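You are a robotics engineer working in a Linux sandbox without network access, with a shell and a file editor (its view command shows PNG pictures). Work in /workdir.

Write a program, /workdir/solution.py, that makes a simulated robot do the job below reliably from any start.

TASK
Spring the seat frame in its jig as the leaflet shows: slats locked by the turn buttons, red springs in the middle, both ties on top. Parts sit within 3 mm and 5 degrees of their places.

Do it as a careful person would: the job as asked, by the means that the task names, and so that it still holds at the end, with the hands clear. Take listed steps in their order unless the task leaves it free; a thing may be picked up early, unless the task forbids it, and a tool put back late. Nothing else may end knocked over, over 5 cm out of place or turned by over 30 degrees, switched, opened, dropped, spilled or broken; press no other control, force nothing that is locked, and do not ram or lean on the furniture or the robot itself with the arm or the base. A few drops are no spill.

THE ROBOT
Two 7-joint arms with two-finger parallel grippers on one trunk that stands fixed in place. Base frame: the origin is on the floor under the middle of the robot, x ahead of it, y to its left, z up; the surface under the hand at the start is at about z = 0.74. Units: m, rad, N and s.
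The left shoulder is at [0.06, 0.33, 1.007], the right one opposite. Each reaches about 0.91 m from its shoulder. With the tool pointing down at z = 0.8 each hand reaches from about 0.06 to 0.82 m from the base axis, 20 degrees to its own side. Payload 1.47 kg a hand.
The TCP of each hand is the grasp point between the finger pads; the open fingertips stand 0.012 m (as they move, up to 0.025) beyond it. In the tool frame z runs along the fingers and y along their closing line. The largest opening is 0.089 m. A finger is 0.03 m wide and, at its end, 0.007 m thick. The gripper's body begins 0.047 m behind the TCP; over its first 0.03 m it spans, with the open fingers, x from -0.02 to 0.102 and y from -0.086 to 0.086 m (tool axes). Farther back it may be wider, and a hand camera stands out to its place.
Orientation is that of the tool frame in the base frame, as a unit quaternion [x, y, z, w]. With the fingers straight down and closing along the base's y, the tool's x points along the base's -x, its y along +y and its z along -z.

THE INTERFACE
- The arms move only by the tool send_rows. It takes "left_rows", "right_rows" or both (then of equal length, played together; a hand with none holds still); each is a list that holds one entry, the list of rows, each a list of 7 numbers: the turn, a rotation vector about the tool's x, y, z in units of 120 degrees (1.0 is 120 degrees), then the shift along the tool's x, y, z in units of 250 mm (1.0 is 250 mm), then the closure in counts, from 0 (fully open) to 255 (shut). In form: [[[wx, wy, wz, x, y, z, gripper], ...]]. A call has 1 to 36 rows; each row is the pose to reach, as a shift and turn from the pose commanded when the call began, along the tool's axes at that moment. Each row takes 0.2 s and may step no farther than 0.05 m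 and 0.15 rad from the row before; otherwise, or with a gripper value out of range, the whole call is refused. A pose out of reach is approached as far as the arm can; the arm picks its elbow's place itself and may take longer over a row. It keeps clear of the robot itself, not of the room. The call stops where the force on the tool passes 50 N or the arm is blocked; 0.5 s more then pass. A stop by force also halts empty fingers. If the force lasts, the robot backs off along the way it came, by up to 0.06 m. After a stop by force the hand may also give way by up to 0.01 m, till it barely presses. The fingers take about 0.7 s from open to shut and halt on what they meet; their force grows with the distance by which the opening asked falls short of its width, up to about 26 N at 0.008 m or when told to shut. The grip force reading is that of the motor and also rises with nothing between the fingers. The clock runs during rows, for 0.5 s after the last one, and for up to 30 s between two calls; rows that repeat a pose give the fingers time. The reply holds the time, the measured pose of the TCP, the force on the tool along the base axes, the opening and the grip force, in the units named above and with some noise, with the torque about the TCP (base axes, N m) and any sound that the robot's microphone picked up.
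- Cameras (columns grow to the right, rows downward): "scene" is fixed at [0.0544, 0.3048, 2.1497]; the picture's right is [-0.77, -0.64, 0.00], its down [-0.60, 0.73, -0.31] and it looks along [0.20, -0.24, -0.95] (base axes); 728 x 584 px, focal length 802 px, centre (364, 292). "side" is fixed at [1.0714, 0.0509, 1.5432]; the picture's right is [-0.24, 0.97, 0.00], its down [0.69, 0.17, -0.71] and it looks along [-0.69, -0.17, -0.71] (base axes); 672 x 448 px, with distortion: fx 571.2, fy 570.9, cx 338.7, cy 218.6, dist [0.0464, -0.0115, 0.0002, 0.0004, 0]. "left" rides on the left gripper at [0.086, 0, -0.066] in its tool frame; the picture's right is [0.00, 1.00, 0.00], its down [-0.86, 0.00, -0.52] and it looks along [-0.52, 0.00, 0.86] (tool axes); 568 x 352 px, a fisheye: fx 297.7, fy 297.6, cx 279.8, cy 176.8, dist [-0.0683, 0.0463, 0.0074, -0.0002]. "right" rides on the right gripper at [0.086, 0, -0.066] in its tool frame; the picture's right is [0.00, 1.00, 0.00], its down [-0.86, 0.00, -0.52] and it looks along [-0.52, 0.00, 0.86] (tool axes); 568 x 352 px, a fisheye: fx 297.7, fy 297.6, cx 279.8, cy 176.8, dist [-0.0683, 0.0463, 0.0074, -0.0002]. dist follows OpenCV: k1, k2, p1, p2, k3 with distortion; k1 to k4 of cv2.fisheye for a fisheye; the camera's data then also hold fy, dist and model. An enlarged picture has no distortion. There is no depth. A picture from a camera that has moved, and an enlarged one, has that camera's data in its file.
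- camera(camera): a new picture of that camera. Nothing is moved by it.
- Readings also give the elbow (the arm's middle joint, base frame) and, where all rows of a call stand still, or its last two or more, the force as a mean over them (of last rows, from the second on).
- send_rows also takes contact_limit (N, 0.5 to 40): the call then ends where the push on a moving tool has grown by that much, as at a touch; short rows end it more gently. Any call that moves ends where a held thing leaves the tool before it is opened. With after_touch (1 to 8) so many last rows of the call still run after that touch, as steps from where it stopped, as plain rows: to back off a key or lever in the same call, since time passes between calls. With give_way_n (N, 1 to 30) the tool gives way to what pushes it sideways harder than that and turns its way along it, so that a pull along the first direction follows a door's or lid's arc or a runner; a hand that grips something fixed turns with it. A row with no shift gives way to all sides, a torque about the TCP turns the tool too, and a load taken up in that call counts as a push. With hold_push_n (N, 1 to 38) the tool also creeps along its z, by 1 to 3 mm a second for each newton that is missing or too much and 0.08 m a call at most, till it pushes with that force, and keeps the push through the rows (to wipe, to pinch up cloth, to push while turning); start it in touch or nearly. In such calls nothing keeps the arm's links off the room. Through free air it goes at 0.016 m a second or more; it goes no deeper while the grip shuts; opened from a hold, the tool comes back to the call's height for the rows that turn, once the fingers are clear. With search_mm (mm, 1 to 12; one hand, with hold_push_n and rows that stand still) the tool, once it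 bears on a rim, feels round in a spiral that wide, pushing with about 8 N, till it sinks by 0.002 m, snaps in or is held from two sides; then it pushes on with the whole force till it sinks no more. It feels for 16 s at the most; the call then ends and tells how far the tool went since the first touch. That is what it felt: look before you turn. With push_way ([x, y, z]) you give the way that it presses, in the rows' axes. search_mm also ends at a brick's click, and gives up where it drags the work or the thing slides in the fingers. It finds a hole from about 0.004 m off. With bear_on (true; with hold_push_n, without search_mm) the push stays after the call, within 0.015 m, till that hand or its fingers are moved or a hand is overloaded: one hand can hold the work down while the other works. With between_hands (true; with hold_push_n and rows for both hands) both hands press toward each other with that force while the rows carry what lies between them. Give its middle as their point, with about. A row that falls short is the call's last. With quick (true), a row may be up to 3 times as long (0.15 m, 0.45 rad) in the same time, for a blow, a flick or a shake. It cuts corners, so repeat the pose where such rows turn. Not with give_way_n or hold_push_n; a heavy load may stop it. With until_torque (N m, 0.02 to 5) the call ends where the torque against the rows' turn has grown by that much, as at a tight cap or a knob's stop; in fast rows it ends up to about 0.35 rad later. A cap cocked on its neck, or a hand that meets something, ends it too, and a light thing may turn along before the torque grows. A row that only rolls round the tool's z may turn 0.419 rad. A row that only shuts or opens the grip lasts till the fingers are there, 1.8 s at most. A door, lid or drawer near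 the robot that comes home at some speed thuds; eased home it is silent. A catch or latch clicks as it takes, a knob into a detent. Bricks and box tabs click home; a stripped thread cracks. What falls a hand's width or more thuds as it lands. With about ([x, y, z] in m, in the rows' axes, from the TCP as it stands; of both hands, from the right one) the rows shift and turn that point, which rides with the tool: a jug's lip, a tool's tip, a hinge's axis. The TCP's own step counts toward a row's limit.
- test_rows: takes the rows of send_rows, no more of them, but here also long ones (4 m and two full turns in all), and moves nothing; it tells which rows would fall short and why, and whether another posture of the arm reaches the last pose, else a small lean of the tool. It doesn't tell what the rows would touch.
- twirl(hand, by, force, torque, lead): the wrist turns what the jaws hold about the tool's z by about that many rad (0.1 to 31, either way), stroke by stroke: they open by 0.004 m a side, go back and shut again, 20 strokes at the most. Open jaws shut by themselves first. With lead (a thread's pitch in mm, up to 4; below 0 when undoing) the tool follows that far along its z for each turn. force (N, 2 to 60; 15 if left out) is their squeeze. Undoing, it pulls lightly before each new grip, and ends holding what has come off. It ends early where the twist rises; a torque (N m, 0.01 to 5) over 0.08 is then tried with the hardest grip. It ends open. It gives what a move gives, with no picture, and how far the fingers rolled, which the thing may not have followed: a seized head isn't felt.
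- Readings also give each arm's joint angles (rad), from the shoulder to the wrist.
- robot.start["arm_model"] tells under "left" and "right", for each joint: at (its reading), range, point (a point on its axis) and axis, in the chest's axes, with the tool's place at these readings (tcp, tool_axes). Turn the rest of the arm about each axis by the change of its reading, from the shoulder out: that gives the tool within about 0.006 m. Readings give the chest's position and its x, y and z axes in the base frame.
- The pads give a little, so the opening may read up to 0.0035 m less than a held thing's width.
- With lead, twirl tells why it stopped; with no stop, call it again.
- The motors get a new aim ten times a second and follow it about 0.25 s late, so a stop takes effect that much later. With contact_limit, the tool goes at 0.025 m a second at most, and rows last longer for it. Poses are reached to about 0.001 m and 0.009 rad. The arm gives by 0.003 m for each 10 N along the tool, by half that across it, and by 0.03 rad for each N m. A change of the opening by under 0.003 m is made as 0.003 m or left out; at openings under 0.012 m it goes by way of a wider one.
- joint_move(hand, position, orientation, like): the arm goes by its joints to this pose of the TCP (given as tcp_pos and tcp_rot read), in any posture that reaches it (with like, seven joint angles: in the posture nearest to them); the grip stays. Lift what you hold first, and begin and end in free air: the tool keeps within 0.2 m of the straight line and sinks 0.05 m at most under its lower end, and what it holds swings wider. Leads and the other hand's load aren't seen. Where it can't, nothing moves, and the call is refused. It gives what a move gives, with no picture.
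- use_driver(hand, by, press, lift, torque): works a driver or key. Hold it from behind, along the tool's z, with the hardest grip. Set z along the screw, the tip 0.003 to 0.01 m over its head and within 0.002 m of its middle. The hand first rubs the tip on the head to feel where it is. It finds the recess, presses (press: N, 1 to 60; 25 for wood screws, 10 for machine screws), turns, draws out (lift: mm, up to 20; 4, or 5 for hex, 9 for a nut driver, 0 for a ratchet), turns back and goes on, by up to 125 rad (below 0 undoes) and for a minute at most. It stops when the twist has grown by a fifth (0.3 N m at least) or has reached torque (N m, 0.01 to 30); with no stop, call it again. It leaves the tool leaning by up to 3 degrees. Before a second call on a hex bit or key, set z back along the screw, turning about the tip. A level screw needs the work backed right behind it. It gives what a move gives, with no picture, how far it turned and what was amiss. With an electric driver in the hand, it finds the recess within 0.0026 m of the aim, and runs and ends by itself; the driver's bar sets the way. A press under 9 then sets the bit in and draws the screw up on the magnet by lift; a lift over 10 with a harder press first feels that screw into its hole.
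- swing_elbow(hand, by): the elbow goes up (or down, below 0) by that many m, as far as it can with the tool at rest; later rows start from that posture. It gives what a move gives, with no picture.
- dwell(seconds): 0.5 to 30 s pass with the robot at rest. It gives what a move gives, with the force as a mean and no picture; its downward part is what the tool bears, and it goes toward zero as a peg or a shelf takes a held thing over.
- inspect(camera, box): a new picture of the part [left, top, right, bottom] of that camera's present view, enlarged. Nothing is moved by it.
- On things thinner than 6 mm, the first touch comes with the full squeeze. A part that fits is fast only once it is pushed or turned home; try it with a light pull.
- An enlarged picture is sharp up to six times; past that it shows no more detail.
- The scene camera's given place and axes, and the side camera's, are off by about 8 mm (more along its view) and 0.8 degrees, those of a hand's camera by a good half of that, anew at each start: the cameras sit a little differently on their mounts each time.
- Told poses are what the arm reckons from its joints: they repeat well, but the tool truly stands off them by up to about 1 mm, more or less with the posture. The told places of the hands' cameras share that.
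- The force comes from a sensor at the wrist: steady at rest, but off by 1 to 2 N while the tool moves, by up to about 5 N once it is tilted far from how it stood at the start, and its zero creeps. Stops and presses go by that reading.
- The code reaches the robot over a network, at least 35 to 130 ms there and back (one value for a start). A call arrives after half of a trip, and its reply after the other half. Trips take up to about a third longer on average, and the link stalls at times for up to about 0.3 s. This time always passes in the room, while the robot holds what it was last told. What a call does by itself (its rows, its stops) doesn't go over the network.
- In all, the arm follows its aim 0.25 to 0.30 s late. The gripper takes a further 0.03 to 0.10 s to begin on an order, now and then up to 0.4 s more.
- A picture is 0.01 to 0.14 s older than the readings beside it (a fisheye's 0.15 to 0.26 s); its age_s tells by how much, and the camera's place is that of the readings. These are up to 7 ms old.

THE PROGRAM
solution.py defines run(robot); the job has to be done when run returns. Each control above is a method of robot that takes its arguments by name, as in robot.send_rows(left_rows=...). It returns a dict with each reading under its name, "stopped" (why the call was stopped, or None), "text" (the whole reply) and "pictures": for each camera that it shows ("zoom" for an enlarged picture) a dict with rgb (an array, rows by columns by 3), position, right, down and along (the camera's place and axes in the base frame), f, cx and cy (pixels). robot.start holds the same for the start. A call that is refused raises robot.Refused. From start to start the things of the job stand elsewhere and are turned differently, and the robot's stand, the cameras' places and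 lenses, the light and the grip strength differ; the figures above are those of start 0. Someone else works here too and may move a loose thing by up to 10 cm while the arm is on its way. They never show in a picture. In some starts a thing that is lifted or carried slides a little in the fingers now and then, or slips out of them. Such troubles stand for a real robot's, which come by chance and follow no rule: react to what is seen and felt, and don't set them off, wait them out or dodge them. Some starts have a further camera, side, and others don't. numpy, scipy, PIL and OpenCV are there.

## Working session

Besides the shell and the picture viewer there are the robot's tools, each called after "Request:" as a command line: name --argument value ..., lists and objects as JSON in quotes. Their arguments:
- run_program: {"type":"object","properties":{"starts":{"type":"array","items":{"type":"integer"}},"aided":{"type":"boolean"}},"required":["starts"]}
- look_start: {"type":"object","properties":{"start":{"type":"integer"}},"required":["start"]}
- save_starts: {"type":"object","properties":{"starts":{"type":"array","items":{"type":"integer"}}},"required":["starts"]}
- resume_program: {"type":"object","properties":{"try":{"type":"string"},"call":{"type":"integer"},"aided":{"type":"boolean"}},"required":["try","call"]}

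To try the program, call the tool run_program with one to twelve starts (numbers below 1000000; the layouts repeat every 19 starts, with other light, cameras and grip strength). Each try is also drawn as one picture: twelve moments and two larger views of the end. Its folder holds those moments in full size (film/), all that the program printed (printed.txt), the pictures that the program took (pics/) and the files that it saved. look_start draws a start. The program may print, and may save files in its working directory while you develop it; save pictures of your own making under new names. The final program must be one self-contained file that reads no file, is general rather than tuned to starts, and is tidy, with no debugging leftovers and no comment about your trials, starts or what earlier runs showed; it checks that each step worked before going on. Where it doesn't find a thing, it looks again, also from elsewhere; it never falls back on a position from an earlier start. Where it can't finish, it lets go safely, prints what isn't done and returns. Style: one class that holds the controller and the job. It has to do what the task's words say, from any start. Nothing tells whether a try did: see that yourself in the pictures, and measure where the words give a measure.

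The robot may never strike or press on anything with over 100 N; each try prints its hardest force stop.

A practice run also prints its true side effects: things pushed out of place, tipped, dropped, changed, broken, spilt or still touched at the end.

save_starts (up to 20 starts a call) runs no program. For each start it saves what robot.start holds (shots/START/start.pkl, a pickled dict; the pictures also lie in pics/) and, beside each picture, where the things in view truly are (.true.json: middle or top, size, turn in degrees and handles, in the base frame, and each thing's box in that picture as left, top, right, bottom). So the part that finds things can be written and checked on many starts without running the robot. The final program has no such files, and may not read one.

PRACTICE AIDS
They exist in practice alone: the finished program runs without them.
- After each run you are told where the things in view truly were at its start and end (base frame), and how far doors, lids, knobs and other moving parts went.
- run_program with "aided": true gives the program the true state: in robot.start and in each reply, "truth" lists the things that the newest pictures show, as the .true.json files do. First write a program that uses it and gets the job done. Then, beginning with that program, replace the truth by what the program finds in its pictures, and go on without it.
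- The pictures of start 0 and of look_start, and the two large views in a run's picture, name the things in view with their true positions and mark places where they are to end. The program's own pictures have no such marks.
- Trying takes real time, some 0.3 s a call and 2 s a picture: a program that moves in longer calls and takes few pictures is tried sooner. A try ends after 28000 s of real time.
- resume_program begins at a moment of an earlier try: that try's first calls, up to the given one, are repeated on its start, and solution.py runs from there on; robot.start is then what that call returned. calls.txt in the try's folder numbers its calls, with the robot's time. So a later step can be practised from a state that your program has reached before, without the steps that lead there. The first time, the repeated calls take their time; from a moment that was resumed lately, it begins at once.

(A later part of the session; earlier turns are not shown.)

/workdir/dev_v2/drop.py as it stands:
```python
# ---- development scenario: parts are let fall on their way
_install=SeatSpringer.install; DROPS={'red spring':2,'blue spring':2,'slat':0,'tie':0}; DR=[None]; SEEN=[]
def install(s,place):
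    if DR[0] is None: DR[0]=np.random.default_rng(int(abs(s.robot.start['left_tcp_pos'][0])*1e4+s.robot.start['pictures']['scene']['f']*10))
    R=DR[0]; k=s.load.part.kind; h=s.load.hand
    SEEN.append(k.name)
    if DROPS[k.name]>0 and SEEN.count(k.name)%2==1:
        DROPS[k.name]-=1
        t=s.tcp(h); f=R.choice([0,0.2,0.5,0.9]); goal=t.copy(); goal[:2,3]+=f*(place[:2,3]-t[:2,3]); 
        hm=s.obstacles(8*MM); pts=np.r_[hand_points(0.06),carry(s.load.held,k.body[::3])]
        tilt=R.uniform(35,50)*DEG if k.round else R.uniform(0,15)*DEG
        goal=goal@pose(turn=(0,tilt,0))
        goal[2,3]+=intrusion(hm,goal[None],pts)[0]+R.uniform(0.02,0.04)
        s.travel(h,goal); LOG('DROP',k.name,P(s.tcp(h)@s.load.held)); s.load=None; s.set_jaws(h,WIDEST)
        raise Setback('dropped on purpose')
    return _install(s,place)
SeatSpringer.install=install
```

```bash
cd /workdir && sed -n 360,700p dev/p4_job.py; cat dev/drop.py dev/debug.py
```

```text
    def missing(self, kind):
        return len(kind.places) - sum(part.kind is kind for part in self.parts)

    def filled(self, kind, place):
        return any(part.kind is kind and sits_at(part, place) for part in self.parts)

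    def empty_places(self, kind):
        return [place for place in kind.places if not self.filled(kind, place)]

    def open_buttons(self):
        return [index for index, angle in enumerate(self.buttons) if angle < LOCKED]

    def covered(self, part):
        """Whether a part is hidden from above by another one, or is a slat locked in."""
        locked_in = part.kind is SLAT and not self.open_buttons()
        return locked_in or any(lies_over(other, part) for other in self.parts)

    def undone(self):
        """The leaflet's steps that are not done yet, in order, each with what it lacks."""
        steps = [(kind.name, len(self.empty_places(kind))) for kind in KINDS]
        steps.insert(1, ("turn button", len(self.open_buttons())))
        return [(name, count) for name, count in steps if count]

    # ------------------------------------------------------------ handling parts

    def fetch(self, hands, part):
        """Picks a part up, or else a loose one that has to make room for the hand."""
        hand, grasp, in_the_way = self.plan_grasp(hands, part)
        self.cramped = part if in_the_way else None
        if in_the_way:
            part = min(in_the_way, key=lambda other: (lean(other.pose) > SQUARE, -other.cloud()[:, 2].max()))
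            hand, grasp, _ = self.plan_grasp(list(SIDE), part)
        self.misses.append(grasp)
        self.pick(hand, part, grasp)
        self.misses.pop()

    def pick(self, hand, part, grasp):
        """Measures the part from just above it and grips it, unless it is seated or lies farther off."""
        kind, held = part.kind, np.linalg.inv(grasp) @ part.pose
        width, opening = span(kind, held), gape(kind, held)
        self.engage(hand)
        self.set_jaws(hand, opening, wait=False)
        self.travel(hand, backed(grasp, kind.bite + 0.04))
        view = self.look(hand)
        guesses = part.pose @ shaken(spread((4, 4, 7), (6, 4, 15 if kind.round else 2)), 6000)
        measured = self.locate(view, part, guesses)
        far_off, astray = apart(part.pose, measured) > 15 * MM, is_astray(part)
        part.pose = np.linalg.inv(self.local_frame(hand, view)) @ measured if astray else measured
        grasp, planned = min(grasps(kind, measured), key=lambda tcp: abs(tcp - grasp).sum()), grasp
        if far_off or is_seated(part) or abs(grasp - planned).max() > 0.35:
            return
        if astray and any(lies_over(part, other) for other in self.parts if other.kind.round):
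            self.surveyed_for = None
        above = self.leaned(hand, backed(grasp, kind.bite + 0.025))
        self.move(hand, above)
        if self.approach(hand, grasp, kind.bite + 3 * MM):
            self.move(hand, backed(self.tcp(hand), tip_length(width) - tip_length(opening) + 0.5 * MM))
        if gap(self.tcp(hand), grasp)[2] > kind.bite - 1.2 * MM or not self.grip(hand, width):
            self.set_jaws(hand, opening)
            self.move(hand, above)
            raise Setback(f"the fingers did not get hold of a {kind.name}")
        centred = grasp @ nudge(gap(grasp, self.tcp(hand)) * (1, 0, 1, 0, 1, 0))
        self.parts.remove(part)
        self.load = Record(hand=hand, part=part, held=np.linalg.inv(centred) @ measured, opening=opening)

    def locate(self, view, part, guesses):
        """A part's pose in a hand's picture. The part is forgotten if it isn't near the guesses."""
        kind = part.kind
        found = search([view], kind.close_model, guesses, kind.sigma, kind.slack, 4)[0]
        found = refit([view], kind.close_model, found.pose, kind.sigma, kind.pitch)
        if merit(found) < FAIR_MATCH:
            self.parts.remove(part)
            raise Setback(f"a {kind.name} is not where it was expected")
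        return upright(kind, found.pose)

    def measure_load(self, view):
        """Finds how the load lies in the fingers, where it may have slid. Tells whether it shows."""
        kind, held, tcp = self.load.part.kind, self.load.held, self.tcp(self.load.hand)
        firm = spread(0.8, (1.5, 1.5, 10)) if kind.round else spread((0.8, 0.5, 0.8), 0.4)
        loose = spread(3, (4, 4, 20)) if kind.round else spread((3, 0.5, 3), (2, 4, 0.5))
        found, pinch = fit([view], kind.close_model, tcp @ held, firm, 3 * MM), pose((0, 0, 0.012))
        for size in (1, 3):
            slides = pinch @ shaken(size * spread((4, 0.2, 5), (1, 8, 0.2)), 6000 * size) @ np.linalg.inv(pinch)
            slid = search([view], kind.close_model, tcp @ slides @ held, loose, kind.slack, 4)[0]
            if merit(slid) > merit(found) + 0.08:
                found = fit([view], kind.close_model, slid.pose, loose, 2 * MM)
            if merit(found) > FAIR_MATCH:
                self.load.held = np.linalg.inv(tcp) @ found.pose
                return True
        return False

    def carry_to(self, targets, height):
        """Carries the load to this height above the best of these tool poses."""
        costs = self.costs(self.load.hand, targets, hand_points(self.load.opening))
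        self.travel(self.load.hand, raised(targets[costs.argmin()], height))

    def lower_into(self, place):
        """Lowers the load into a place, leaving the springs slack. Tells whether it went all the way."""
        load = self.load
        hand, part, kind = load.hand, load.part, load.part.kind
        for attempt in range(5):
            view = self.look(hand)
            if not self.measure_load(view) or slant(load.held) > SQUARE:
                return False
            frame = self.local_frame(hand, view)
            part.pose = np.linalg.inv(frame) @ self.tcp(hand) @ load.held
            if attempt:
                if sits_at(part, place):
                    return True
                self.move(hand, raised(self.tcp(hand), kind.entry + 4 * MM - (part.pose - place)[2, 3]))
            feel = flat(yaw=2.1 * attempt) @ flat(0.9 * MM * (attempt > 1)) @ flat(yaw=-2.1 * attempt)
            target = frame @ aligned(kind, place, part.pose) @ feel @ np.linalg.inv(load.held)
            self.settle(hand, raised(target, kind.entry + 2.5 * MM))
            touched = self.approach(hand, raised(target, -2 * MM), 0.02)
            part.pose = np.linalg.inv(frame) @ self.tcp(hand) @ load.held
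            if sits_at(part, place):
                if not touched:
                    self.move(hand, raised(self.tcp(hand), 2 * MM))
                return True
        return False

    def let_go(self):
        """Opens the fingers and draws them clear of the load."""
        load, self.load = self.load, None
        self.set_jaws(load.hand, load.opening)
        self.move(load.hand, self.leaned(load.hand, backed(self.tcp(load.hand), load.part.kind.bite + 0.03)), 0.012)

    def release(self):
        """Lets go of the load and measures where it has come to rest."""
        hand, part = self.load.hand, self.load.part
        part.pose = upright(part.kind, self.tcp(hand) @ self.load.held)
        self.parts.append(part)
        self.let_go()
        view = self.look(hand)
        guesses = part.pose @ shaken(spread(3, (3, 3, 10 if part.kind.round else 1)), 2000)
        part.pose = np.linalg.inv(self.local_frame(hand, view)) @ self.locate(view, part, guesses)

    def install(self, place):
        kind = self.load.part.kind
        self.carry_to(tool_poses(kind, place, np.linalg.inv(self.load.held)), kind.entry + 0.015)
        if not self.lower_into(place):
            raise Setback(f"a {kind.name} won't go into its place")
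        self.release()
        if not self.filled(kind, place):
            raise Setback(f"a {kind.name} did not stay in its place")

    def free_spot(self, kind, near, room):
        """A clear place on the board, close to a pose, that both hands reach."""
        turns = [flat(z=BOARD - kind.base, yaw=a) for a in ((0,) if kind.round else (0, np.pi / 2))]
        poses = scattered(spots(*BOARD_CORNERS, 0.01), turns).astype(float)
        cost = np.linalg.norm(poses[:, :2, 3] - near[:2, 3], axis=1) + 10 * off_board(poses[:, :2, 3], 0.045)
        for margin, weight in ((6 * MM, 5.0), (14 * MM, 0.3), (24 * MM, 0.1)):
            cost += weight * (intrusion(self.obstacles(margin), poses, kind.body[::7]) > 2 * MM)
        for margin in (room / 2, room):
            cost += 0.4 * (intrusion(self.obstacles(margin), poses, kind.body[::7]) > 25 * MM)
        cost += 5 * np.all(abs(poses[:, :2, 3]) < FRAME_HALF, axis=1)
        if self.cramped:
            cost += 2 * (np.linalg.norm(poses[:, :2, 3] - self.cramped.pose[:2, 3], axis=1) < 0.17)
        for index in cost.argsort()[:np.sum(cost < 5)]:
            if all(self.reaches(hand, kind, raised(poses[index], 0.04)) for hand in SIDE):
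                return poses[index]
        raise Setback(f"there is no room to put a {kind.name} down")

    def set_aside(self):
        """Puts the load on a clear spot of the board: upright if it can, else end on to the robot."""
        hand, kind = self.load.hand, self.load.part.kind
        toppled = kind.round and slant(self.load.held) > SQUARE
        spot = self.free_spot(kind, self.tcp(hand), 0.07 if toppled else 0.012)
        targets = tool_poses(kind, spot, stance(kind, self.load.held))
        if toppled and slant(self.load.held) > CROSSWISE:
            targets = targets[abs((targets @ self.load.held)[:, 0, 2]) > 0.95]
        self.carry_to(targets, 0.025)
        self.measure_load(self.look(hand))
        target = min(tool_poses(kind, spot, stance(kind, self.load.held)),
                     key=lambda tcp: np.linalg.norm(gap(self.tcp(hand), tcp)[3:]))
        self.move(hand, raised(target, 0.018))
        self.approach(hand, raised(target, -3 * MM), 0.014)
        if toppled:
            self.let_go()
            self.surveyed_for = None
        else:
            self.release()

    def choose(self, kind):
        """The part to handle next and its place: short ways, and one hand for each if that can be."""
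        loose = [part for part in self.parts if part.kind is kind and not is_seated(part)]
        if not loose:
            raise Setback(f"a {kind.name} can't be found")

        def cost(part, place):
            direct = any(self.reaches(hand, kind, part.pose) and self.reaches(hand, kind, place) for hand in SIDE)
            return apart(part.pose, place) ** 2 + (0 if direct else 1)

        places = self.empty_places(kind)
        table = np.array([[cost(part, place) for place in places] for part in loose])
        pairs = [(loose[row], places[column]) for row, column in zip(*linear_sum_assignment(table))]
        return min(pairs, key=lambda pair: (lean(pair[0].pose) > SQUARE, np.linalg.norm(pair[0].pose[:2, 3])))

    def nearest_hand(self, hands, *poses):
        return min(hands, key=lambda hand: max(np.linalg.norm(self.arm(hand, tool(*p[:3, 3], 0))) for p in poses))

    def fit_part(self, kind):
        """Brings one part of a kind to its place, or picks it up to be set aside for a new grip."""
        part, place = self.choose(kind)
        placers = [hand for hand in SIDE if self.reaches(hand, kind, place)] or [self.nearest_hand(SIDE, place)]
        able = [hand for hand in placers if self.reaches(hand, kind, part.pose)]
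        direct = able and lean(part.pose) < SQUARE
        self.fetch([self.nearest_hand(able, part.pose, place)] if direct else list(SIDE), part)
        if self.load and self.load.hand in placers and slant(self.load.held) < SQUARE:
            if self.surveyed_for and not self.cramped:
                self.install(place)

    def turn_button(self, index):
        """Takes a button by its sides and turns it clockwise till it lies across the slats."""
        x, y = BUTTONS[index]
        height, opening = BUTTON_TOP - 7 * MM + tip_length(10 * MM), 24 * MM

        def holding(flip, angle, frame=np.eye(4)):
            return frame @ tool(x, y, height, flip - angle)

        def cost(choice):
            hand, flip = choice
            ends = [holding(flip, angle) for angle in (self.buttons[index], LOCKED)]
            wraps = abs(self.wrist_angle(hand, ends[0]) - self.wrist_angle(hand, ends[1])) > np.pi
            facing_leaflet = x > 0 and flip > 0
            return sum(self.strain(hand, tcp) for tcp in ends) + 100 * wraps + 0.5 * facing_leaflet + 0.2 * (
                hand in self.parked)

        hand, flip = min(product(SIDE, (0, np.pi)), key=cost)
        self.engage(hand)
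        self.set_jaws(hand, opening, wait=False)
        self.travel(hand, raised(holding(flip, self.buttons[index]), 0.04))
        frame = self.read_button(hand, index)
        start = holding(flip, self.buttons[index], frame)
        self.settle(hand, self.leaned(hand, raised(start, 0.012)))
        try:
            if self.approach(hand, self.leaned(hand, start), 0.012):
                raise Setback("the fingers met something beside a button")
            if not self.grip(hand, 10 * MM):
                raise Setback("the fingers did not get hold of a button")
            angles = np.linspace(self.buttons[index], LOCKED, 24)[1:]
            self.follow(hand, [self.leaned(hand, holding(flip, angle, frame)) for angle in angles], until_torque=0.8)
        finally:
            self.set_jaws(hand, opening)
            self.move(hand, self.leaned(hand, raised(self.tcp(hand), 0.035)), 0.012)
        self.read_button(hand, index)
        if index in self.open_buttons():
            raise Setback("a button did not turn all the way")

    def read_button(self, hand, index):
        """Measures a button's angle with the hand's camera, and gives the frame's pose in it."""
        view = self.look(hand)
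        frame = self.local_frame(hand, view, unknown_button=index)
        angle = button_angle([view], index, frame)
        if angle is None:
            raise Setback("a button can't be made out")
        self.buttons[index] = angle
        return frame

    # ------------------------------------------------------------ the job

    def advance(self):
        """Does the next thing that is due. Tells whether the job is done and seen to be done."""
        if self.load:
            self.set_aside()
        elif not self.frame_found:
            self.find_frame()
        elif len(self.mount) < len(SIDE):
            self.calibrate(next(hand for hand in SIDE if hand not in self.mount))
        else:
            step = self.undone()[0][0] if self.undone() else "finished"
            kind = next((kind for kind in KINDS if kind.name == step), None)
            strays = [part for part in self.parts if is_astray(part) and part.kind is not kind]
            if self.surveyed_for != step:
                self.survey(kind or (TIE if step == "finished" else SLAT))
                self.surveyed_for = step
            elif strays:
                part = max(strays, key=lambda part: part.pose[2, 3])
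                self.fetch(list(SIDE), part)
            elif kind:
                self.fit_part(kind)
            elif step == "finished":
                return True
            else:
                self.turn_button(self.open_buttons()[0])
        return False

    def withdraw(self):
        """Sets down whatever is still held and takes both hands clear."""
        if self.load:
            self.approach(self.load.hand, raised(self.tcp(self.load.hand), -0.15), 0.0)
            self.let_go()
        for hand in SIDE:
            self.park(hand)

    def run(self):
        setbacks, least_left = 0, np.inf
        for _ in range(150):
            try:
                if self.advance():
                    break
            except (Setback, self.robot.Refused) as trouble:
                print(f"Setback: {trouble}")
                setbacks, self.surveyed_for = setbacks + 1, None
            left = sum(count for _, count in self.undone())
            if left < least_left:
                setbacks, least_left = 0, left
            if setbacks > 11:
                break
        try:
            self.withdraw()
        except (Setback, self.robot.Refused) as trouble:
            print(f"The hands could not be taken clear: {trouble}")
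        if self.undone():
            print("Not done: " + ", ".join(f"{count} x {name}" for name, count in self.undone()))
        else:
            print("The seat frame is sprung.")


def run(robot):
    SeatSpringer(robot).run()
# ---- development scenario: parts are let fall on their way, as a slip would
DROPS={'red spring':4,'blue spring':3,'slat':4,'tie':2}; DR=[None]; ARM=[False]; LASTK=[False]
_install=SeatSpringer.install; _follow=SeatSpringer.follow
def install(s,place):
    if DR[0] is None: DR[0]=np.random.default_rng(int(abs(s.robot.start['left_tcp_pos'][0])*1e4+s.robot.start['pictures']['scene']['f']*10))
    k=s.load.part.kind
    if DROPS[k.name]>0 and not LASTK[0]:
        DROPS[k.name]-=1; ARM[0]=True; LASTK[0]=True
    else: LASTK[0]=False
    return _install(s,place)
def follow(s,hand,poses,**lim):
    if not ARM[0]: return _follow(s,hand,poses,**lim)
    ARM[0]=False; r=min(int(DR[0].choice([3,4,5,6,7,8])),len(poses)-1); batch=(poses+poses[-1:]*3)[:r+3]; k=s.load.part.kind
    steps=[gap(s.tcp(hand),t) for t in batch]; c=int(255*(1-min(k.width+0.02,WIDEST)/WIDEST))
    rows=[[*(st[3:]/(120*DEG)).tolist(),*(st[:3]/0.25).tolist(),255 if i<r else c] for i,st in enumerate(steps)]
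    LOG('DROP',k.name,'row',r,P(batch[r]@s.load.held)); s.load=None; s.closure[hand]=c
    s.reading=s.robot.send_rows(**{hand+'_rows':[rows]})
    raise Setback('let fall')
SeatSpringer.install=install; SeatSpringer.follow=follow


# ================= development harness =================
import pickle, time, traceback
class Spy:
    def __init__(s, robot):
        s._r=robot; s.start=robot.start; s.Refused=robot.Refused; s.pics=[]; s.job=None; s.n=0; s.truth=None; s.maxf=0
    def __getattr__(s, name):
        f=getattr(s._r,name)
        def g(**kw):
            r=f(**kw); s.n+=1
            if name in('inspect','camera'):
                p=dict(list(r['pictures'].values())[0]); c=kw['camera']; j=s.job
                s.truth=r.get('truth')
                p.update(cam=c,n=s.n,truth=s.truth,jig=j.jig[c].copy(),mount=j.mount.get(c),reading={k:v for k,v in j.reading.items() if k not in('pictures','arm_model','truth')},
                    parts=[(q.kind.name,q.pose.copy()) for q in j.parts],buttons=list(j.buttons),load=j.load and (j.load.part.kind.name,j.load.held.copy()))
                p['rgb']=cv2.imencode('.jpg',np.ascontiguousarray(p['rgb']),[cv2.IMWRITE_JPEG_QUALITY,96])[1]
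                s.pics.append(p)
            elif name=='send_rows' and ('short' in r['text'] or 'reach' in r['text']): LOG('TEXT',r['text'][:300].replace('\n',' '))
            elif r.get('stopped') and 'as much as was asked' not in r['stopped']: LOG('STOP',r['stopped'][:150])
            return r
        return g
LINES=[]
def LOG(*a): LINES.append('[%d %ds] '%(SPY.n,SPY.job.reading['t'])+' '.join(str(x) for x in a))
def P(m): return '(%.1f %.1f %.1f y%.1f t%.1f)'%(*(m[:3,3]*1e3),heading(m)/DEG,lean(m)/DEG)
def V(x): return '['+' '.join('%.1f'%(v*1e3) for v in x)+']'
def after(name,fn,owner=SeatSpringer):
    f=getattr(owner,name)
    def g(s,*a,**k):
        r=f(s,*a,**k); fn(s,r,*a,**k); return r
    setattr(owner,name,g)
def before(name,fn):
    f=getattr(SeatSpringer,name)
    def g(s,*a,**k):
        fn(s,*a,**k); return f(s,*a,**k)
    setattr(SeatSpringer,name,g)
_search=search; LAST=[None]
def search(*a,**k):
    r=_search(*a,**k); LAST[0]=r; return r
def M(): return ' '.join('%.2f'%merit(f) for f in LAST[0][:2])+' seen %.2f'%LAST[0][0].seen
after('find_frame',lambda s,r:LOG('frame',P(s.jig['scene']),M()))
after('calibrate',lambda s,r,h:LOG('cal',h,V(gap(np.eye(4),s.mount[h])),P(s.jig[h]),M()))
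after('survey',lambda s,r,k:LOG('survey',k.name,'missing',[s.missing(k) for k in KINDS],'buttons',[round(b/DEG) for b in s.buttons],'; '.join(p.kind.name[:3]+P(p.pose) for p in s.parts if not is_seated(p))))
before('pick',lambda s,h,p,g:LOG('PICK',h,p.kind.name,P(p.pose),'CLEARING' if s.cramped else '','pitch %.0f'%(180-lean(g)/DEG),'span %.0f'%(1e3*span(p.kind,np.linalg.inv(g)@p.pose))))
after('pick',lambda s,r,h,p,g:LOG('  gripped w',s.opening(h),'held',s.load and V(s.load.held[:3,3])))
after('locate',lambda s,r,v,p,g:LOG('  locate',P(r),'moved',V(gap(g[0],r)),M()))
after('local_frame',lambda s,r,*a,**k:LOG('  frame',V(gap(np.eye(4),r))))
after('settle',lambda s,r,h,t:LOG('  settle',V(gap(s.tcp(h),t))))
after('approach',lambda s,r,h,t,sl:LOG('  approach',r,V(gap(s.tcp(h),t)),'F',s.reading[h+'_contact_force'],'j7',s.reading[h+'_joint angles'][6],'str %.3f'%np.linalg.norm(s.arm(h,s.tcp(h)))))
before('install',lambda s,p:LOG(' install',P(p)))
after('free_spot',lambda s,r,*a:LOG(' aside',P(r),'slant %.0f'%(slant(s.load.held)/DEG)))
before('measure_load',lambda s,v:setattr(s,'_h',s.load.held))
after('measure_load',lambda s,r,v:LOG('  load',r,'moved',V(gap(s._h,s.load.held)),M()))
after('release',lambda s,r:LOG('  released',P(s.parts[-1].pose)))
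before('turn_button',lambda s,i:LOG('BUTTON',i))
after('read_button',lambda s,r,h,i:LOG('  button',h,'%.1f'%(s.buttons[i]/DEG),M()))
_print=print
def print(*a): LOG('##',*a,'|',M() if LAST[0] else ''); _print('[%d]'%SPY.n,*[str(x)[:110] for x in a])
_still=SeatSpringer.still_there
def still_there(s,views,p):
    r=_still(s,views,p)
    if not r:
        f=fit(views,p.kind.model,p.pose,spread((3,3,0.5),(1,1,5))); LOG('  forgot',p.kind.name,P(p.pose),'%.2f/%.1f'%(f.match,apart(p.pose,f.pose)*1e3))
    return r
SeatSpringer.still_there=still_there
def run(robot):
    global SPY
    SPY=Spy(robot); SPY.job=job=SeatSpringer(SPY); t0=time.process_time()
    try: job.run()
    except Exception: LINES.append(traceback.format_exc()); _print(traceback.format_exc()[-600:])
    finally:
        LOG('cpu',round(time.process_time()-t0))
        open('log.txt','w').write('\n'.join(LINES)+'\n'); pickle.dump(SPY.pics,open('shots.pkl','wb'))
```

Request:
run_program --starts '[18,17,13,1]'

```text
start 18: the program ran to its end; ended at 2055 s after 1094 calls; force stops 0; side effects: none; picture: runs/017_start18/film.png
truly, at the start (base frame, m): steel spring slat middle [0.395, 0.035, 0.766], turned 0.0 degrees; steel spring slat middle [0.395, -0.195, 0.766], turned 0.0 degrees; steel spring slat middle [0.56, -0.305, 0.766], turned -90.0 degrees; steel spring slat middle [0.56, -0.385, 0.766], turned -90.0 degrees; blue coil spring middle [0.455, 0.145, 0.789], turned -90.0 degrees; blue coil spring middle [0.497, 0.23, 0.789], turned -50.0 degrees; red coil spring middle [0.415, 0.23, 0.789], turned -10.0 degrees; red coil spring middle [0.528, 0.145, 0.789], turned 30.0 degrees; red coil spring middle [0.601, 0.145, 0.789], turned 70.0 degrees; red coil spring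 middle [0.661, 0.23, 0.789], turned 110.0 degrees; blue coil spring middle [0.579, 0.23, 0.789], turned 150.0 degrees; blue coil spring middle [0.674, 0.145, 0.789], turned -170.0 degrees; spring tie middle [0.55, 0.316, 0.763], turned 0.0 degrees; spring tie middle [0.55, -0.47, 0.763], turned 0.0 degrees; front right turn button middle [0.474, -0.142, 0.791], turned to -0.0 degrees (shut 0.0, open 90.0); front left turn button middle [0.474, -0.018, 0.791], turned to -0.0 degrees (shut 0.0, open 90.0)
truly, at the end (base frame, m): steel spring slat middle [0.565, 0.012, 0.788], turned 90.0 degrees; steel spring slat middle [0.565, -0.049, 0.788], turned -90.0 degrees; steel spring slat middle [0.564, -0.111, 0.788], turned -90.0 degrees; steel spring slat middle [0.565, -0.173, 0.788], turned -90.0 degrees; blue coil spring middle [0.455, 0.145, 0.789], turned -90.0 degrees; blue coil spring middle [0.497, 0.23, 0.789], turned -50.0 degrees; red coil spring middle [0.523, -0.05, 0.823], turned -10.0 degrees; red coil spring middle [0.607, -0.111, 0.823], turned 29.0 degrees; red coil spring middle [0.523, -0.111, 0.823], turned -113.0 degrees; red coil spring middle [0.381, 0.28, 0.776], turned 108.0 degrees; blue coil spring middle [0.579, 0.23, 0.789], turned 150.0 degrees; blue coil spring middle [0.674, 0.145, 0.789], turned -170.0 degrees; spring tie middle [0.55, 0.316, 0.763], turned 0.0 degrees; spring tie middle [0.55, -0.47, 0.763], turned 0.0 degrees; yellow air stapler hose coupler middle [0.306, 0.882, 0.762], turned -82.0 degrees; yellow air stapler magazine slide middle [0.415, 0.818, 0.762], slid to 0.0 (shut 0.0, open 0.11)
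truly, parts that move: front right turn button turns from 0 (shut) to 90 (open) degrees: -0 at the start, -0 to 90 on the way, 90 at the end; front left turn button turns from 0 (shut) to 90 (open) degrees: -0 at the start, -0 to 90 on the way, 90 at the end; yellow air stapler magazine slide slides from 0 (shut) to 110 (open) mm: 0 at the start, 0 to 0 on the way, 0 at the end; back left turn button turns from 0 (shut) to 90 (open) degrees: 0 at the start, 0 to 89.9 on the way, 89.9 at the end; back right turn button turns from 0 (shut) to 90 (open) degrees: 0 at the start, 0 to 89.8 on the way, 89.8 at the end
[45] Setback: let fall
[78] Setback: let fall
[108] Setback: let fall
[140] Setback: let fall
[155] Setback: the fingers did not get hold of a slat
[170] Setback: the fingers did not get hold of a slat
[270] Setback: let fall
[301] Setback: let fall
[395] Setback: let fall
[417] Setback: the right arm fell short
[940] Setback: a red spring slipped out of the fingers
[1094] Not done: 1 x red spring, 4 x blue spring, 2 x tie

start 17: the program ran to its end; ended at 395 s after 224 calls; force stops 0; side effects: none; picture: runs/017_start17/film.png
truly, at the start (base frame, m): steel spring slat middle [0.345, 0.135, 0.766], turned 0.0 degrees; steel spring slat middle [0.345, -0.095, 0.766], turned 0.0 degrees; steel spring slat middle [0.51, -0.205, 0.766], turned -90.0 degrees; steel spring slat middle [0.51, -0.285, 0.766], turned -90.0 degrees; blue coil spring middle [0.405, 0.245, 0.789], turned -90.0 degrees; blue coil spring middle [0.447, 0.33, 0.789], turned -50.0 degrees; red coil spring middle [0.365, 0.33, 0.789], turned -10.0 degrees; red coil spring middle [0.478, 0.245, 0.789], turned 30.0 degrees; red coil spring middle [0.551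, 0.245, 0.789], turned 70.0 degrees; red coil spring middle [0.611, 0.33, 0.789], turned 110.0 degrees; blue coil spring middle [0.529, 0.33, 0.789], turned 150.0 degrees; blue coil spring middle [0.624, 0.245, 0.789], turned -170.0 degrees; spring tie middle [0.5, 0.416, 0.763], turned 0.0 degrees; spring tie middle [0.5, -0.37, 0.763], turned 0.0 degrees; front right turn button middle [0.424, -0.042, 0.791], turned to -0.0 degrees (shut 0.0, open 90.0); front left turn button middle [0.424, 0.082, 0.791], turned to -0.0 degrees (shut 0.0, open 90.0)
truly, at the end (base frame, m): steel spring slat middle [0.374, 0.141, 0.763], turned 8.0 degrees; steel spring slat middle [0.516, 0.051, 0.788], turned 90.0 degrees; steel spring slat middle [0.51, -0.205, 0.766], turned -90.0 degrees; steel spring slat middle [0.51, -0.285, 0.766], turned -90.0 degrees; blue coil spring middle [0.405, 0.245, 0.789], turned -90.0 degrees; blue coil spring middle [0.447, 0.33, 0.789], turned -50.0 degrees; red coil spring middle [0.365, 0.33, 0.789], turned -10.0 degrees; red coil spring middle [0.478, 0.245, 0.789], turned 30.0 degrees; red coil spring middle [0.551, 0.245, 0.789], turned 70.0 degrees; red coil spring middle [0.611, 0.33, 0.789], turned 110.0 degrees; blue coil spring middle [0.529, 0.33, 0.789], turned 150.0 degrees; blue coil spring middle [0.624, 0.245, 0.789], turned -170.0 degrees; spring tie middle [0.5, 0.416, 0.763], turned 0.0 degrees; spring tie middle [0.5, -0.37, 0.763], turned 0.0 degrees
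truly, parts that move: front right turn button turns from 0 (shut) to 90 (open) degrees: -0 at the start, -0 to -0 on the way, 0 at the end; front left turn button turns from 0 (shut) to 90 (open) degrees: -0 at the start, -0 to -0 on the way, 0 at the end; back left turn button turns from 0 (shut) to 90 (open) degrees: -0 at the start, -0 to -0 on the way, 0 at the end
[45] Setback: let fall
[74] Setback: let fall
[88] Setback: the fingers did not get hold of a slat
[102] Setback: the fingers did not get hold of a slat
[116] Setback: the fingers did not get hold of a slat
[130] Setback: the fingers did not get hold of a slat
[144] Setback: the fingers did not get hold of a slat
[158] Setback: the fingers did not get hold of a slat
[172] Setback: the fingers did not get hold of a slat
[183] Setback: the left arm fell short
[197] Setback: the fingers did not get hold of a slat
[208] Setback: the left arm fell short
[222] Setback: the fingers did not get hold of a slat
[224] Not done: 3 x slat, 4 x turn button, 4 x red spring, 4 x blue spring, 2 x tie

start 13: the program ran to its end; ended at 1380 s after 788 calls; force stops 0; side effects: none; picture: runs/017_start13/film.png
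truly, at the start (base frame, m): steel spring slat middle [0.395, 0.085, 0.766], turned 0.0 degrees; steel spring slat middle [0.395, -0.145, 0.766], turned 0.0 degrees; steel spring slat middle [0.56, -0.255, 0.766], turned -90.0 degrees; steel spring slat middle [0.56, -0.335, 0.766], turned -90.0 degrees; blue coil spring middle [0.455, 0.195, 0.789], turned -90.0 degrees; blue coil spring middle [0.497, 0.28, 0.789], turned -50.0 degrees; red coil spring middle [0.415, 0.28, 0.789], turned -10.0 degrees; red coil spring middle [0.528, 0.195, 0.789], turned 30.0 degrees; red coil spring middle [0.601, 0.195, 0.789], turned 70.0 degrees; red coil spring middle [0.661, 0.28, 0.789], turned 110.0 degrees; blue coil spring middle [0.579, 0.28, 0.789], turned 150.0 degrees; blue coil spring middle [0.674, 0.195, 0.789], turned -170.0 degrees; spring tie middle [0.55, 0.366, 0.763], turned 0.0 degrees; spring tie middle [0.55, -0.42, 0.763], turned 0.0 degrees; front right turn button middle [0.474, -0.092, 0.791], turned to -0.0 degrees (shut 0.0, open 90.0); front left turn button middle [0.474, 0.032, 0.791], turned to -0.0 degrees (shut 0.0, open 90.0)
truly, at the end (base frame, m): steel spring slat middle [0.546, 0.066, 0.8], turned -85.0 degrees; steel spring slat middle [0.553, 0.005, 0.797], turned 95.0 degrees; steel spring slat middle [0.558, -0.057, 0.795], turned -85.0 degrees; steel spring slat middle [0.563, -0.119, 0.792], turned -85.0 degrees; blue coil spring middle [0.455, 0.195, 0.789], turned -90.0 degrees; blue coil spring middle [0.497, 0.28, 0.789], turned -50.0 degrees; red coil spring middle [0.512, 0.0, 0.832], turned -23.0 degrees; red coil spring middle [0.564, -0.135, 0.808], turned 13.0 degrees; red coil spring middle [0.41, -0.271, 0.777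], turned -72.0 degrees; red coil spring middle [0.609, -0.059, 0.82], turned -140.0 degrees; blue coil spring middle [0.579, 0.28, 0.789], turned 150.0 degrees; blue coil spring middle [0.674, 0.195, 0.789], turned -170.0 degrees; spring tie middle [0.55, 0.366, 0.763], turned 0.0 degrees; spring tie middle [0.55, -0.42, 0.763], turned 0.0 degrees
truly, parts that move: front right turn button turns from 0 (shut) to 90 (open) degrees: -0 at the start, -0 to 89.6 on the way, 89.6 at the end; front left turn button turns from 0 (shut) to 90 (open) degrees: -0 at the start, -0 to 89.4 on the way, 89 at the end; back left turn button turns from 0 (shut) to 90 (open) degrees: -0 at the start, -0 to 89.5 on the way, 89.5 at the end; back right turn button turns from 0 (shut) to 90 (open) degrees: 0 at the start, 0 to 89.8 on the way, 89.8 at the end
[45] Setback: let fall
[60] Setback: the fingers did not get hold of a slat
[92] Setback: let fall
[126] Setback: let fall
[158] Setback: let fall
[254] Setback: let fall
[282] Setback: let fall
[311] Setback: let fall
[364] Setback: let fall
[373] Setback: a red spring is not where it was expected
[410] Setback: a red spring won't go into its place
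[455] Setback: a red spring won't go into its place
[500] Setback: a red spring won't go into its place
[545] Setback: a red spring won't go into its place
[590] Setback: a red spring won't go into its place
[627] Setback: a red spring won't go into its place
[667] Setback: a red spring won't go into its place
[706] Setback: a red spring won't go into its place
[746] Setback: a red spring won't go into its place
[783] Setback: a red spring won't go into its place
[788] Not done: 4 x red spring, 4 x blue spring, 2 x tie

start 1: the program ran to its end; ended at 549 s after 307 calls; force stops 0; side effects: none; picture: runs/017_start1/film.png
truly, at the start (base frame, m): steel spring slat middle [0.445, 0.135, 0.766], turned 0.0 degrees; steel spring slat middle [0.445, -0.095, 0.766], turned 0.0 degrees; steel spring slat middle [0.61, -0.205, 0.766], turned -90.0 degrees; steel spring slat middle [0.61, -0.285, 0.766], turned -90.0 degrees; blue coil spring middle [0.505, 0.245, 0.789], turned -90.0 degrees; blue coil spring middle [0.547, 0.33, 0.789], turned -50.0 degrees; red coil spring middle [0.465, 0.33, 0.789], turned -10.0 degrees; red coil spring middle [0.578, 0.245, 0.789], turned 30.0 degrees; red coil spring middle [0.651, 0.245, 0.789], turned 70.0 degrees; red coil spring middle [0.711, 0.33, 0.789], turned 110.0 degrees; blue coil spring middle [0.629, 0.33, 0.789], turned 150.0 degrees; blue coil spring middle [0.724, 0.245, 0.789], turned -170.0 degrees; spring tie middle [0.6, 0.416, 0.763], turned 0.0 degrees; spring tie middle [0.611, -0.394, 0.763], turned -10.0 degrees; front right turn button middle [0.524, -0.042, 0.791], turned to 0.0 degrees (shut 0.0, open 90.0); front left turn button middle [0.524, 0.082, 0.791], turned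 to 0.0 degrees (shut 0.0, open 90.0)
truly, at the end (base frame, m): steel spring slat middle [0.614, 0.113, 0.788], turned 90.0 degrees; steel spring slat middle [0.615, 0.051, 0.788], turned -90.0 degrees; steel spring slat middle [0.612, -0.172, 0.767], turned -90.0 degrees; steel spring slat middle [0.616, -0.073, 0.788], turned -90.0 degrees; blue coil spring middle [0.505, 0.245, 0.789], turned -90.0 degrees; blue coil spring middle [0.547, 0.33, 0.789], turned -50.0 degrees; red coil spring middle [0.465, 0.33, 0.789], turned -10.0 degrees; red coil spring middle [0.578, 0.245, 0.789], turned 30.0 degrees; red coil spring middle [0.651, 0.245, 0.789], turned 70.0 degrees; red coil spring middle [0.711, 0.33, 0.789], turned 110.0 degrees; blue coil spring middle [0.629, 0.33, 0.789], turned 150.0 degrees; blue coil spring middle [0.724, 0.245, 0.789], turned -170.0 degrees; spring tie middle [0.6, 0.416, 0.763], turned 0.0 degrees; spring tie middle [0.611, -0.394, 0.763], turned -10.0 degrees
truly, parts that move: front right turn button turns from 0 (shut) to 90 (open) degrees: 0 at the start, 0 to 0 on the way, 0 at the end; front left turn button turns from 0 (shut) to 90 (open) degrees: 0 at the start, 0 to 0 on the way, 0 at the end; back left turn button turns from 0 (shut) to 90 (open) degrees: 0 at the start, 0 to 0 on the way, 0 at the end; back right turn button turns from 0 (shut) to 90 (open) degrees: 0 at the start, 0 to 0 on the way, 0 at the end
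[45] Setback: let fall
[78] Setback: let fall
[112] Setback: let fall
[141] Setback: the fingers did not get hold of a slat
[155] Setback: the fingers did not get hold of a slat
[170] Setback: the fingers did not get hold of a slat
[185] Setback: the fingers did not get hold of a slat
[199] Setback: the fingers did not get hold of a slat
[214] Setback: the fingers did not get hold of a slat
[230] Setback: the fingers did not get hold of a slat
[245] Setback: the fingers did not get hold of a slat
[259] Setback: the fingers did not get hold of a slat
[274] Setback: the fingers did not get hold of a slat
[290] Setback: the fingers did not get hold of a slat
[305] Setback: the fingers did not get hold of a slat
[307] Not done: 1 x slat, 4 x turn button, 4 x red spring, 4 x blue spring, 2 x tie
```

```bash
cd /workdir && cat dev/ev.sh; dev/ev.sh 017_start17 60 225 | cut -c1-210
```

```text
#!/bin/sh
# ev.sh RUN FROM TO
awk -v a=$2 -v b=$3 '{n=substr($1,2)+0} n>=a && n<=b' /workdir/runs/$1/log.txt | grep -v "  frame\|settle" | sed -E 's/survey ([a-z ]+) missing (\[[^]]*\]).*/survey \2/; s/ j7.*//; s/ [0-9]+s\]/]/; s/ \| .*//; s/ moved \[[^]]*\]//; s/ F \[.*//; s/ spring//' | cut -c1-125
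[61]   load True 0.91 0.90 seen 0.71
[63]   approach True [-0.5 -0.0 1.5 -1.4 -0.6 -1.6]
[67]   locate (0.5 30.6 -0.7 y180.0 t0.1) 0.96 0.96 seen 0.96
[67]   released (0.5 30.8 -0.8 y180.0 t0.1)
[67] PICK left slat (-169.6 115.2 -21.1 y89.9 t3.3)  pitch 3 span 28
[70]   locate (-169.9 115.0 -22.6 y90.0 t0.3) 0.96 0.96 seen 0.99
[72]   approach False [0.0 0.9 0.3 0.8 -3.7 -0.5]
[73]   gripped w 0.0275 held [0.1 0.0 18.4]
[73]  install (0.0 93.0 0.0 y0.0 t0.0)
[73] DROP slat row 6 (-129.7 124.1 31.3 y110.0 t0.1)
[74] ## Setback: let fall
[80] survey [0, 0, 0, 0]
[80] PICK left slat (-141.0 121.9 -23.3 y97.5 t4.2)  pitch 4 span 28
[83]   locate (-141.5 121.8 -25.9 y97.7 t2.7) 0.95 0.95 seen 0.98
[85]   approach True [-0.4 0.6 15.8 -1.2 3.0 1.6]
[88] ## Setback: the fingers did not get hold of a slat
[94] survey [0, 0, 0, 0]
[94] PICK left slat (-141.5 121.8 -25.9 y97.7 t2.7)  pitch 3 span 28
[97]   locate (-141.7 121.1 -25.7 y97.7 t2.9) 0.96 0.96 seen 0.99
[99]   approach True [-0.4 -0.6 16.0 -1.7 0.1 -3.4]
[102] ## Setback: the fingers did not get hold of a slat
[108] survey [0, 0, 0, 0]
[108] PICK left slat (-141.7 121.1 -25.7 y97.7 t2.9)  pitch 3 span 28
[111]   locate (-141.7 121.8 -25.8 y97.7 t2.7) 0.96 0.96 seen 0.98
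[113]   approach True [-0.1 0.5 15.5 0.4 -5.6 -3.0]
[116] ## Setback: the fingers did not get hold of a slat
[122] survey [0, 0, 0, 0]
[122] PICK left slat (-141.7 121.8 -25.8 y97.7 t2.7)  pitch 3 span 28
[125]   locate (-141.5 121.2 -25.3 y97.7 t2.9) 0.96 0.96 seen 0.98
[127]   approach True [0.2 -0.8 15.5 3.1 4.1 -2.7]
[130] ## Setback: the fingers did not get hold of a slat
[136] survey [0, 0, 0, 0]
[136] PICK left slat (-141.5 121.2 -25.3 y97.7 t2.9)  pitch 3 span 28
[139]   locate (-141.9 121.8 -26.0 y97.7 t2.7) 0.96 0.96 seen 0.98
[141]   approach True [0.1 0.8 15.6 1.8 1.6 -2.7]
[144] ## Setback: the fingers did not get hold of a slat
[150] survey [0, 0, 0, 0]
[150] PICK left slat (-141.9 121.8 -26.0 y97.7 t2.7)  pitch 3 span 28
[153]   locate (-141.6 121.3 -25.5 y97.7 t2.9) 0.96 0.96 seen 0.96
[155]   approach True [-0.6 -0.9 15.5 8.0 4.2 1.5]
[158] ## Setback: the fingers did not get hold of a slat
[164] survey [0, 0, 0, 0]
[164] PICK left slat (-141.6 121.3 -25.5 y97.7 t2.9)  pitch 3 span 28
[167]   locate (-141.6 121.9 -25.9 y97.7 t2.7) 0.95 0.95 seen 0.99
[169]   approach True [-0.1 0.1 15.5 -4.5 -0.9 -2.6]
[172] ## Setback: the fingers did not get hold of a slat
[178] survey [0, 0, 0, 0]
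[178] PICK left slat (-141.6 121.9 -25.9 y97.7 t2.7)  pitch 3 span 28
[181]   locate (-141.7 121.2 -25.7 y97.7 t2.9) 0.96 0.96 seen 0.97
[183] TEXT t: 331.9 left_tcp_pos: [0.3739, 0.1394, 0.7928] left_tcp_rot: [0.658, 0.753, 0.02, -0.017] left_contact_force: [-0
[183] ## Setback: the left arm fell short
[189] survey [0, 0, 0, 0]
[189] PICK left slat (-141.7 121.2 -25.7 y97.7 t2.9)  pitch 3 span 28
[192]   locate (-141.7 121.8 -25.9 y97.7 t2.7) 0.96 0.96 seen 0.99
[194]   approach True [-0.1 -0.2 15.4 -3.9 1.8 0.1]
[197] ## Setback: the fingers did not get hold of a slat
[203] survey [0, 0, 0, 0]
[203] PICK left slat (-141.7 121.8 -25.9 y97.7 t2.7)  pitch 3 span 28
[206]   locate (-141.7 121.3 -25.6 y97.7 t2.9) 0.96 0.95 seen 0.96
[208] TEXT t: 368.9 left_tcp_pos: [0.3735, 0.1394, 0.7992] left_tcp_rot: [0.659, 0.751, 0.021, -0.017] left_contact_force: [0
[208] ## Setback: the left arm fell short
[214] survey [0, 0, 0, 0]
[214] PICK left slat (-141.7 121.3 -25.6 y97.7 t2.9)  pitch 3 span 28
[217]   locate (-141.6 121.9 -25.7 y97.7 t2.8) 0.95 0.94 seen 0.98
[219]   approach True [0.5 0.7 15.1 2.3 -4.0 -2.8]
[222] ## Setback: the fingers did not get hold of a slat
[224] ## Not done: 3 x slat, 4 x turn button, 4 x red, 4 x blue spring, 2 x tie
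[224] cpu 52
```

```bash
cd /workdir && dev/ev.sh 017_start1 108 200 | cut -c1-210; echo; dev/ev.sh 017_start18 138 190 | cut -c1-210; echo;  dev/ev.sh 017_start13 43 80 | cut -c1-210
```

```text
[108]   locate (-4.9 -224.7 -22.6 y0.1 t0.1) 0.99 0.99 seen 0.98
[110]   approach False [0.1 -0.6 0.2 -5.2 -4.7 -3.8]
[111]   gripped w 0.0276 held [0.3 -0.0 18.4]
[111]  install (0.0 -31.0 0.0 y0.0 t0.0)
[111] DROP slat row 4 (-3.6 -173.6 23.2 y-0.1 t0.1)
[112] ## Setback: let fall
[118] survey [0, 0, 0, 0]
[118] PICK right slat (-5.1 -305.0 -21.9 y0.0 t0.7)  pitch 1 span 28
[121]   locate (-4.9 -304.6 -22.5 y0.0 t0.1) 0.99 0.98 seen 0.99
[123]   approach False [-0.4 -0.4 0.4 0.6 -4.2 -1.3]
[124]   gripped w 0.028 held [0.1 0.0 18.2]
[124]  install (0.0 -93.0 0.0 y0.0 t0.0)
[127]   load True 0.93 0.92 seen 0.69
[129]   approach True [0.0 0.2 1.6 5.9 -1.1 -1.7]
[133]   locate (0.3 -92.3 -1.0 y-0.0 t0.2) 0.97 0.97 seen 0.96
[133]   released (0.5 -92.8 -0.6 y-0.1 t0.2)
[133] PICK right slat (-3.4 -189.5 -20.6 y-180.0 t18.7)  pitch 19 span 28
[136]   locate (-3.1 -189.1 -21.9 y-179.9 t19.6) 0.98 0.98 seen 0.98
[138]   approach True [0.1 -0.2 9.4 -3.5 4.4 5.4]
[141] ## Setback: the fingers did not get hold of a slat
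[147] survey [0, 0, 0, 0]
[147] PICK right slat (-3.1 -189.1 -21.9 y-179.9 t19.6)  pitch 0 span 28
[150]   locate (-3.1 -189.4 -21.8 y-179.9 t19.1) 0.97 0.97 seen 1.00
[152]   approach True [-0.4 0.5 27.3 -4.0 -0.7 -0.2]
[155] ## Setback: the fingers did not get hold of a slat
[161] survey [0, 0, 0, 0]
[161] PICK right slat (-3.1 -189.4 -21.8 y-179.9 t19.1)  pitch 0 span 28
[165]   locate (-2.8 -189.5 -22.0 y-179.9 t19.3) 0.96 0.96 seen 0.98
[167]   approach True [-0.1 -0.2 27.5 2.0 -0.9 2.4]
[170] ## Setback: the fingers did not get hold of a slat
[177] survey [0, 0, 0, 0]
[177] PICK right slat (-2.8 -189.5 -22.0 y-179.9 t19.3)  pitch 19 span 28
[180]   locate (-3.1 -189.1 -21.9 y-179.9 t19.4) 0.98 0.98 seen 0.97
[182]   approach True [-0.1 0.6 9.3 2.8 0.3 2.3]
[185] ## Setback: the fingers did not get hold of a slat
[191] survey [0, 0, 0, 0]
[191] PICK right slat (-3.1 -189.1 -21.9 y-179.9 t19.4)  pitch 0 span 28
[194]   locate (-3.1 -189.3 -21.8 y-179.9 t19.2) 0.97 0.97 seen 0.98
[196]   approach True [-0.2 -0.3 27.1 -0.0 3.4 -0.3]
[199] ## Setback: the fingers did not get hold of a slat

[138]   approach False [0.5 -0.5 0.1 0.0 4.9 3.2]
[139]   gripped w 0.028 held [0.6 0.0 18.2]
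[139]  install (0.0 -93.0 0.0 y0.0 t0.0)
[139] DROP slat row 4 (-3.4 -243.8 -4.8 y-179.8 t0.7)
[140] ## Setback: let fall
[146] survey [0, 0, 0, 0]
[146] PICK right slat (-3.6 -268.7 -30.5 y0.4 t0.7)  pitch 1 span 28
[149]   locate (-3.0 -268.5 -30.1 y0.6 t1.2) 0.88 0.87 seen 0.94
[151]   approach True [-0.5 -0.3 6.5 -0.6 -6.7 -4.6]
[155] ## Setback: the fingers did not get hold of a slat
[161]   forgot slat (-3.0 -268.5 -30.1 y0.6 t1.2) 0.99/5.6
[161] survey [0, 0, 0, 0]
[161] PICK right slat (-3.0 -262.8 -30.3 y177.5 t0.7)  pitch 1 span 28
[164]   locate (-2.8 -262.7 -30.2 y177.6 t1.4) 0.89 0.89 seen 0.98
[166]   approach True [0.1 1.1 6.8 -0.0 3.2 -3.4]
[170] ## Setback: the fingers did not get hold of a slat
[176] survey [0, 0, 0, 0]
[176] PICK right slat (-2.8 -262.7 -30.2 y177.6 t1.4)  pitch 1 span 28
[179]   locate (-1.9 -260.9 -30.2 y178.8 t0.9) 0.95 0.93 seen 0.93
[181]   approach True [-0.1 0.2 6.6 1.1 -1.4 0.1]
[183]   gripped w 0.028 held [-0.2 0.0 25.7]
[183]  install (0.0 -93.0 0.0 y0.0 t0.0)
[186]   load True 0.88 0.86 seen 0.67
[188]   approach True [0.2 -0.3 1.9 -2.9 -1.1 -4.4]

[43]   approach False [0.3 0.2 0.1 -0.2 4.3 1.7]
[44]   gripped w 0.028 held [0.4 0.0 18.1]
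[44]  install (0.0 93.0 0.0 y0.0 t0.0)
[44] DROP slat row 7 (-120.2 125.2 31.4 y115.1 t0.2)
[45] ## Setback: let fall
[51] survey [0, 0, 0, 0]
[51] PICK left slat (-126.7 128.1 -13.7 y110.7 t13.5)  pitch 13 span 28
[54]   locate (-128.9 126.5 -2.6 y110.2 t14.8) 0.96 0.96 seen 0.94
[56]   approach True [0.9 -0.2 6.6 -1.0 5.8 -0.6]
[60] ## Setback: the fingers did not get hold of a slat
[66]   forgot slat (-129.4 126.3 -2.6 y110.3 t14.8) 0.21/1.4
[66] survey [0, 0, 0, 0]
[66] PICK left slat (-132.7 128.1 -18.1 y106.1 t13.9)  pitch 14 span 28
[69]   locate (-136.2 125.1 -2.8 y105.6 t15.6) 0.96 0.96 seen 0.91
[71]   approach False [0.2 0.5 -0.1 -3.0 -1.5 -3.4]
[72]   gripped w 0.028 held [0.1 -0.0 18.2]
[72]  install (0.0 93.0 0.0 y0.0 t0.0)
[76]   load True 0.91 0.89 seen 0.52
```

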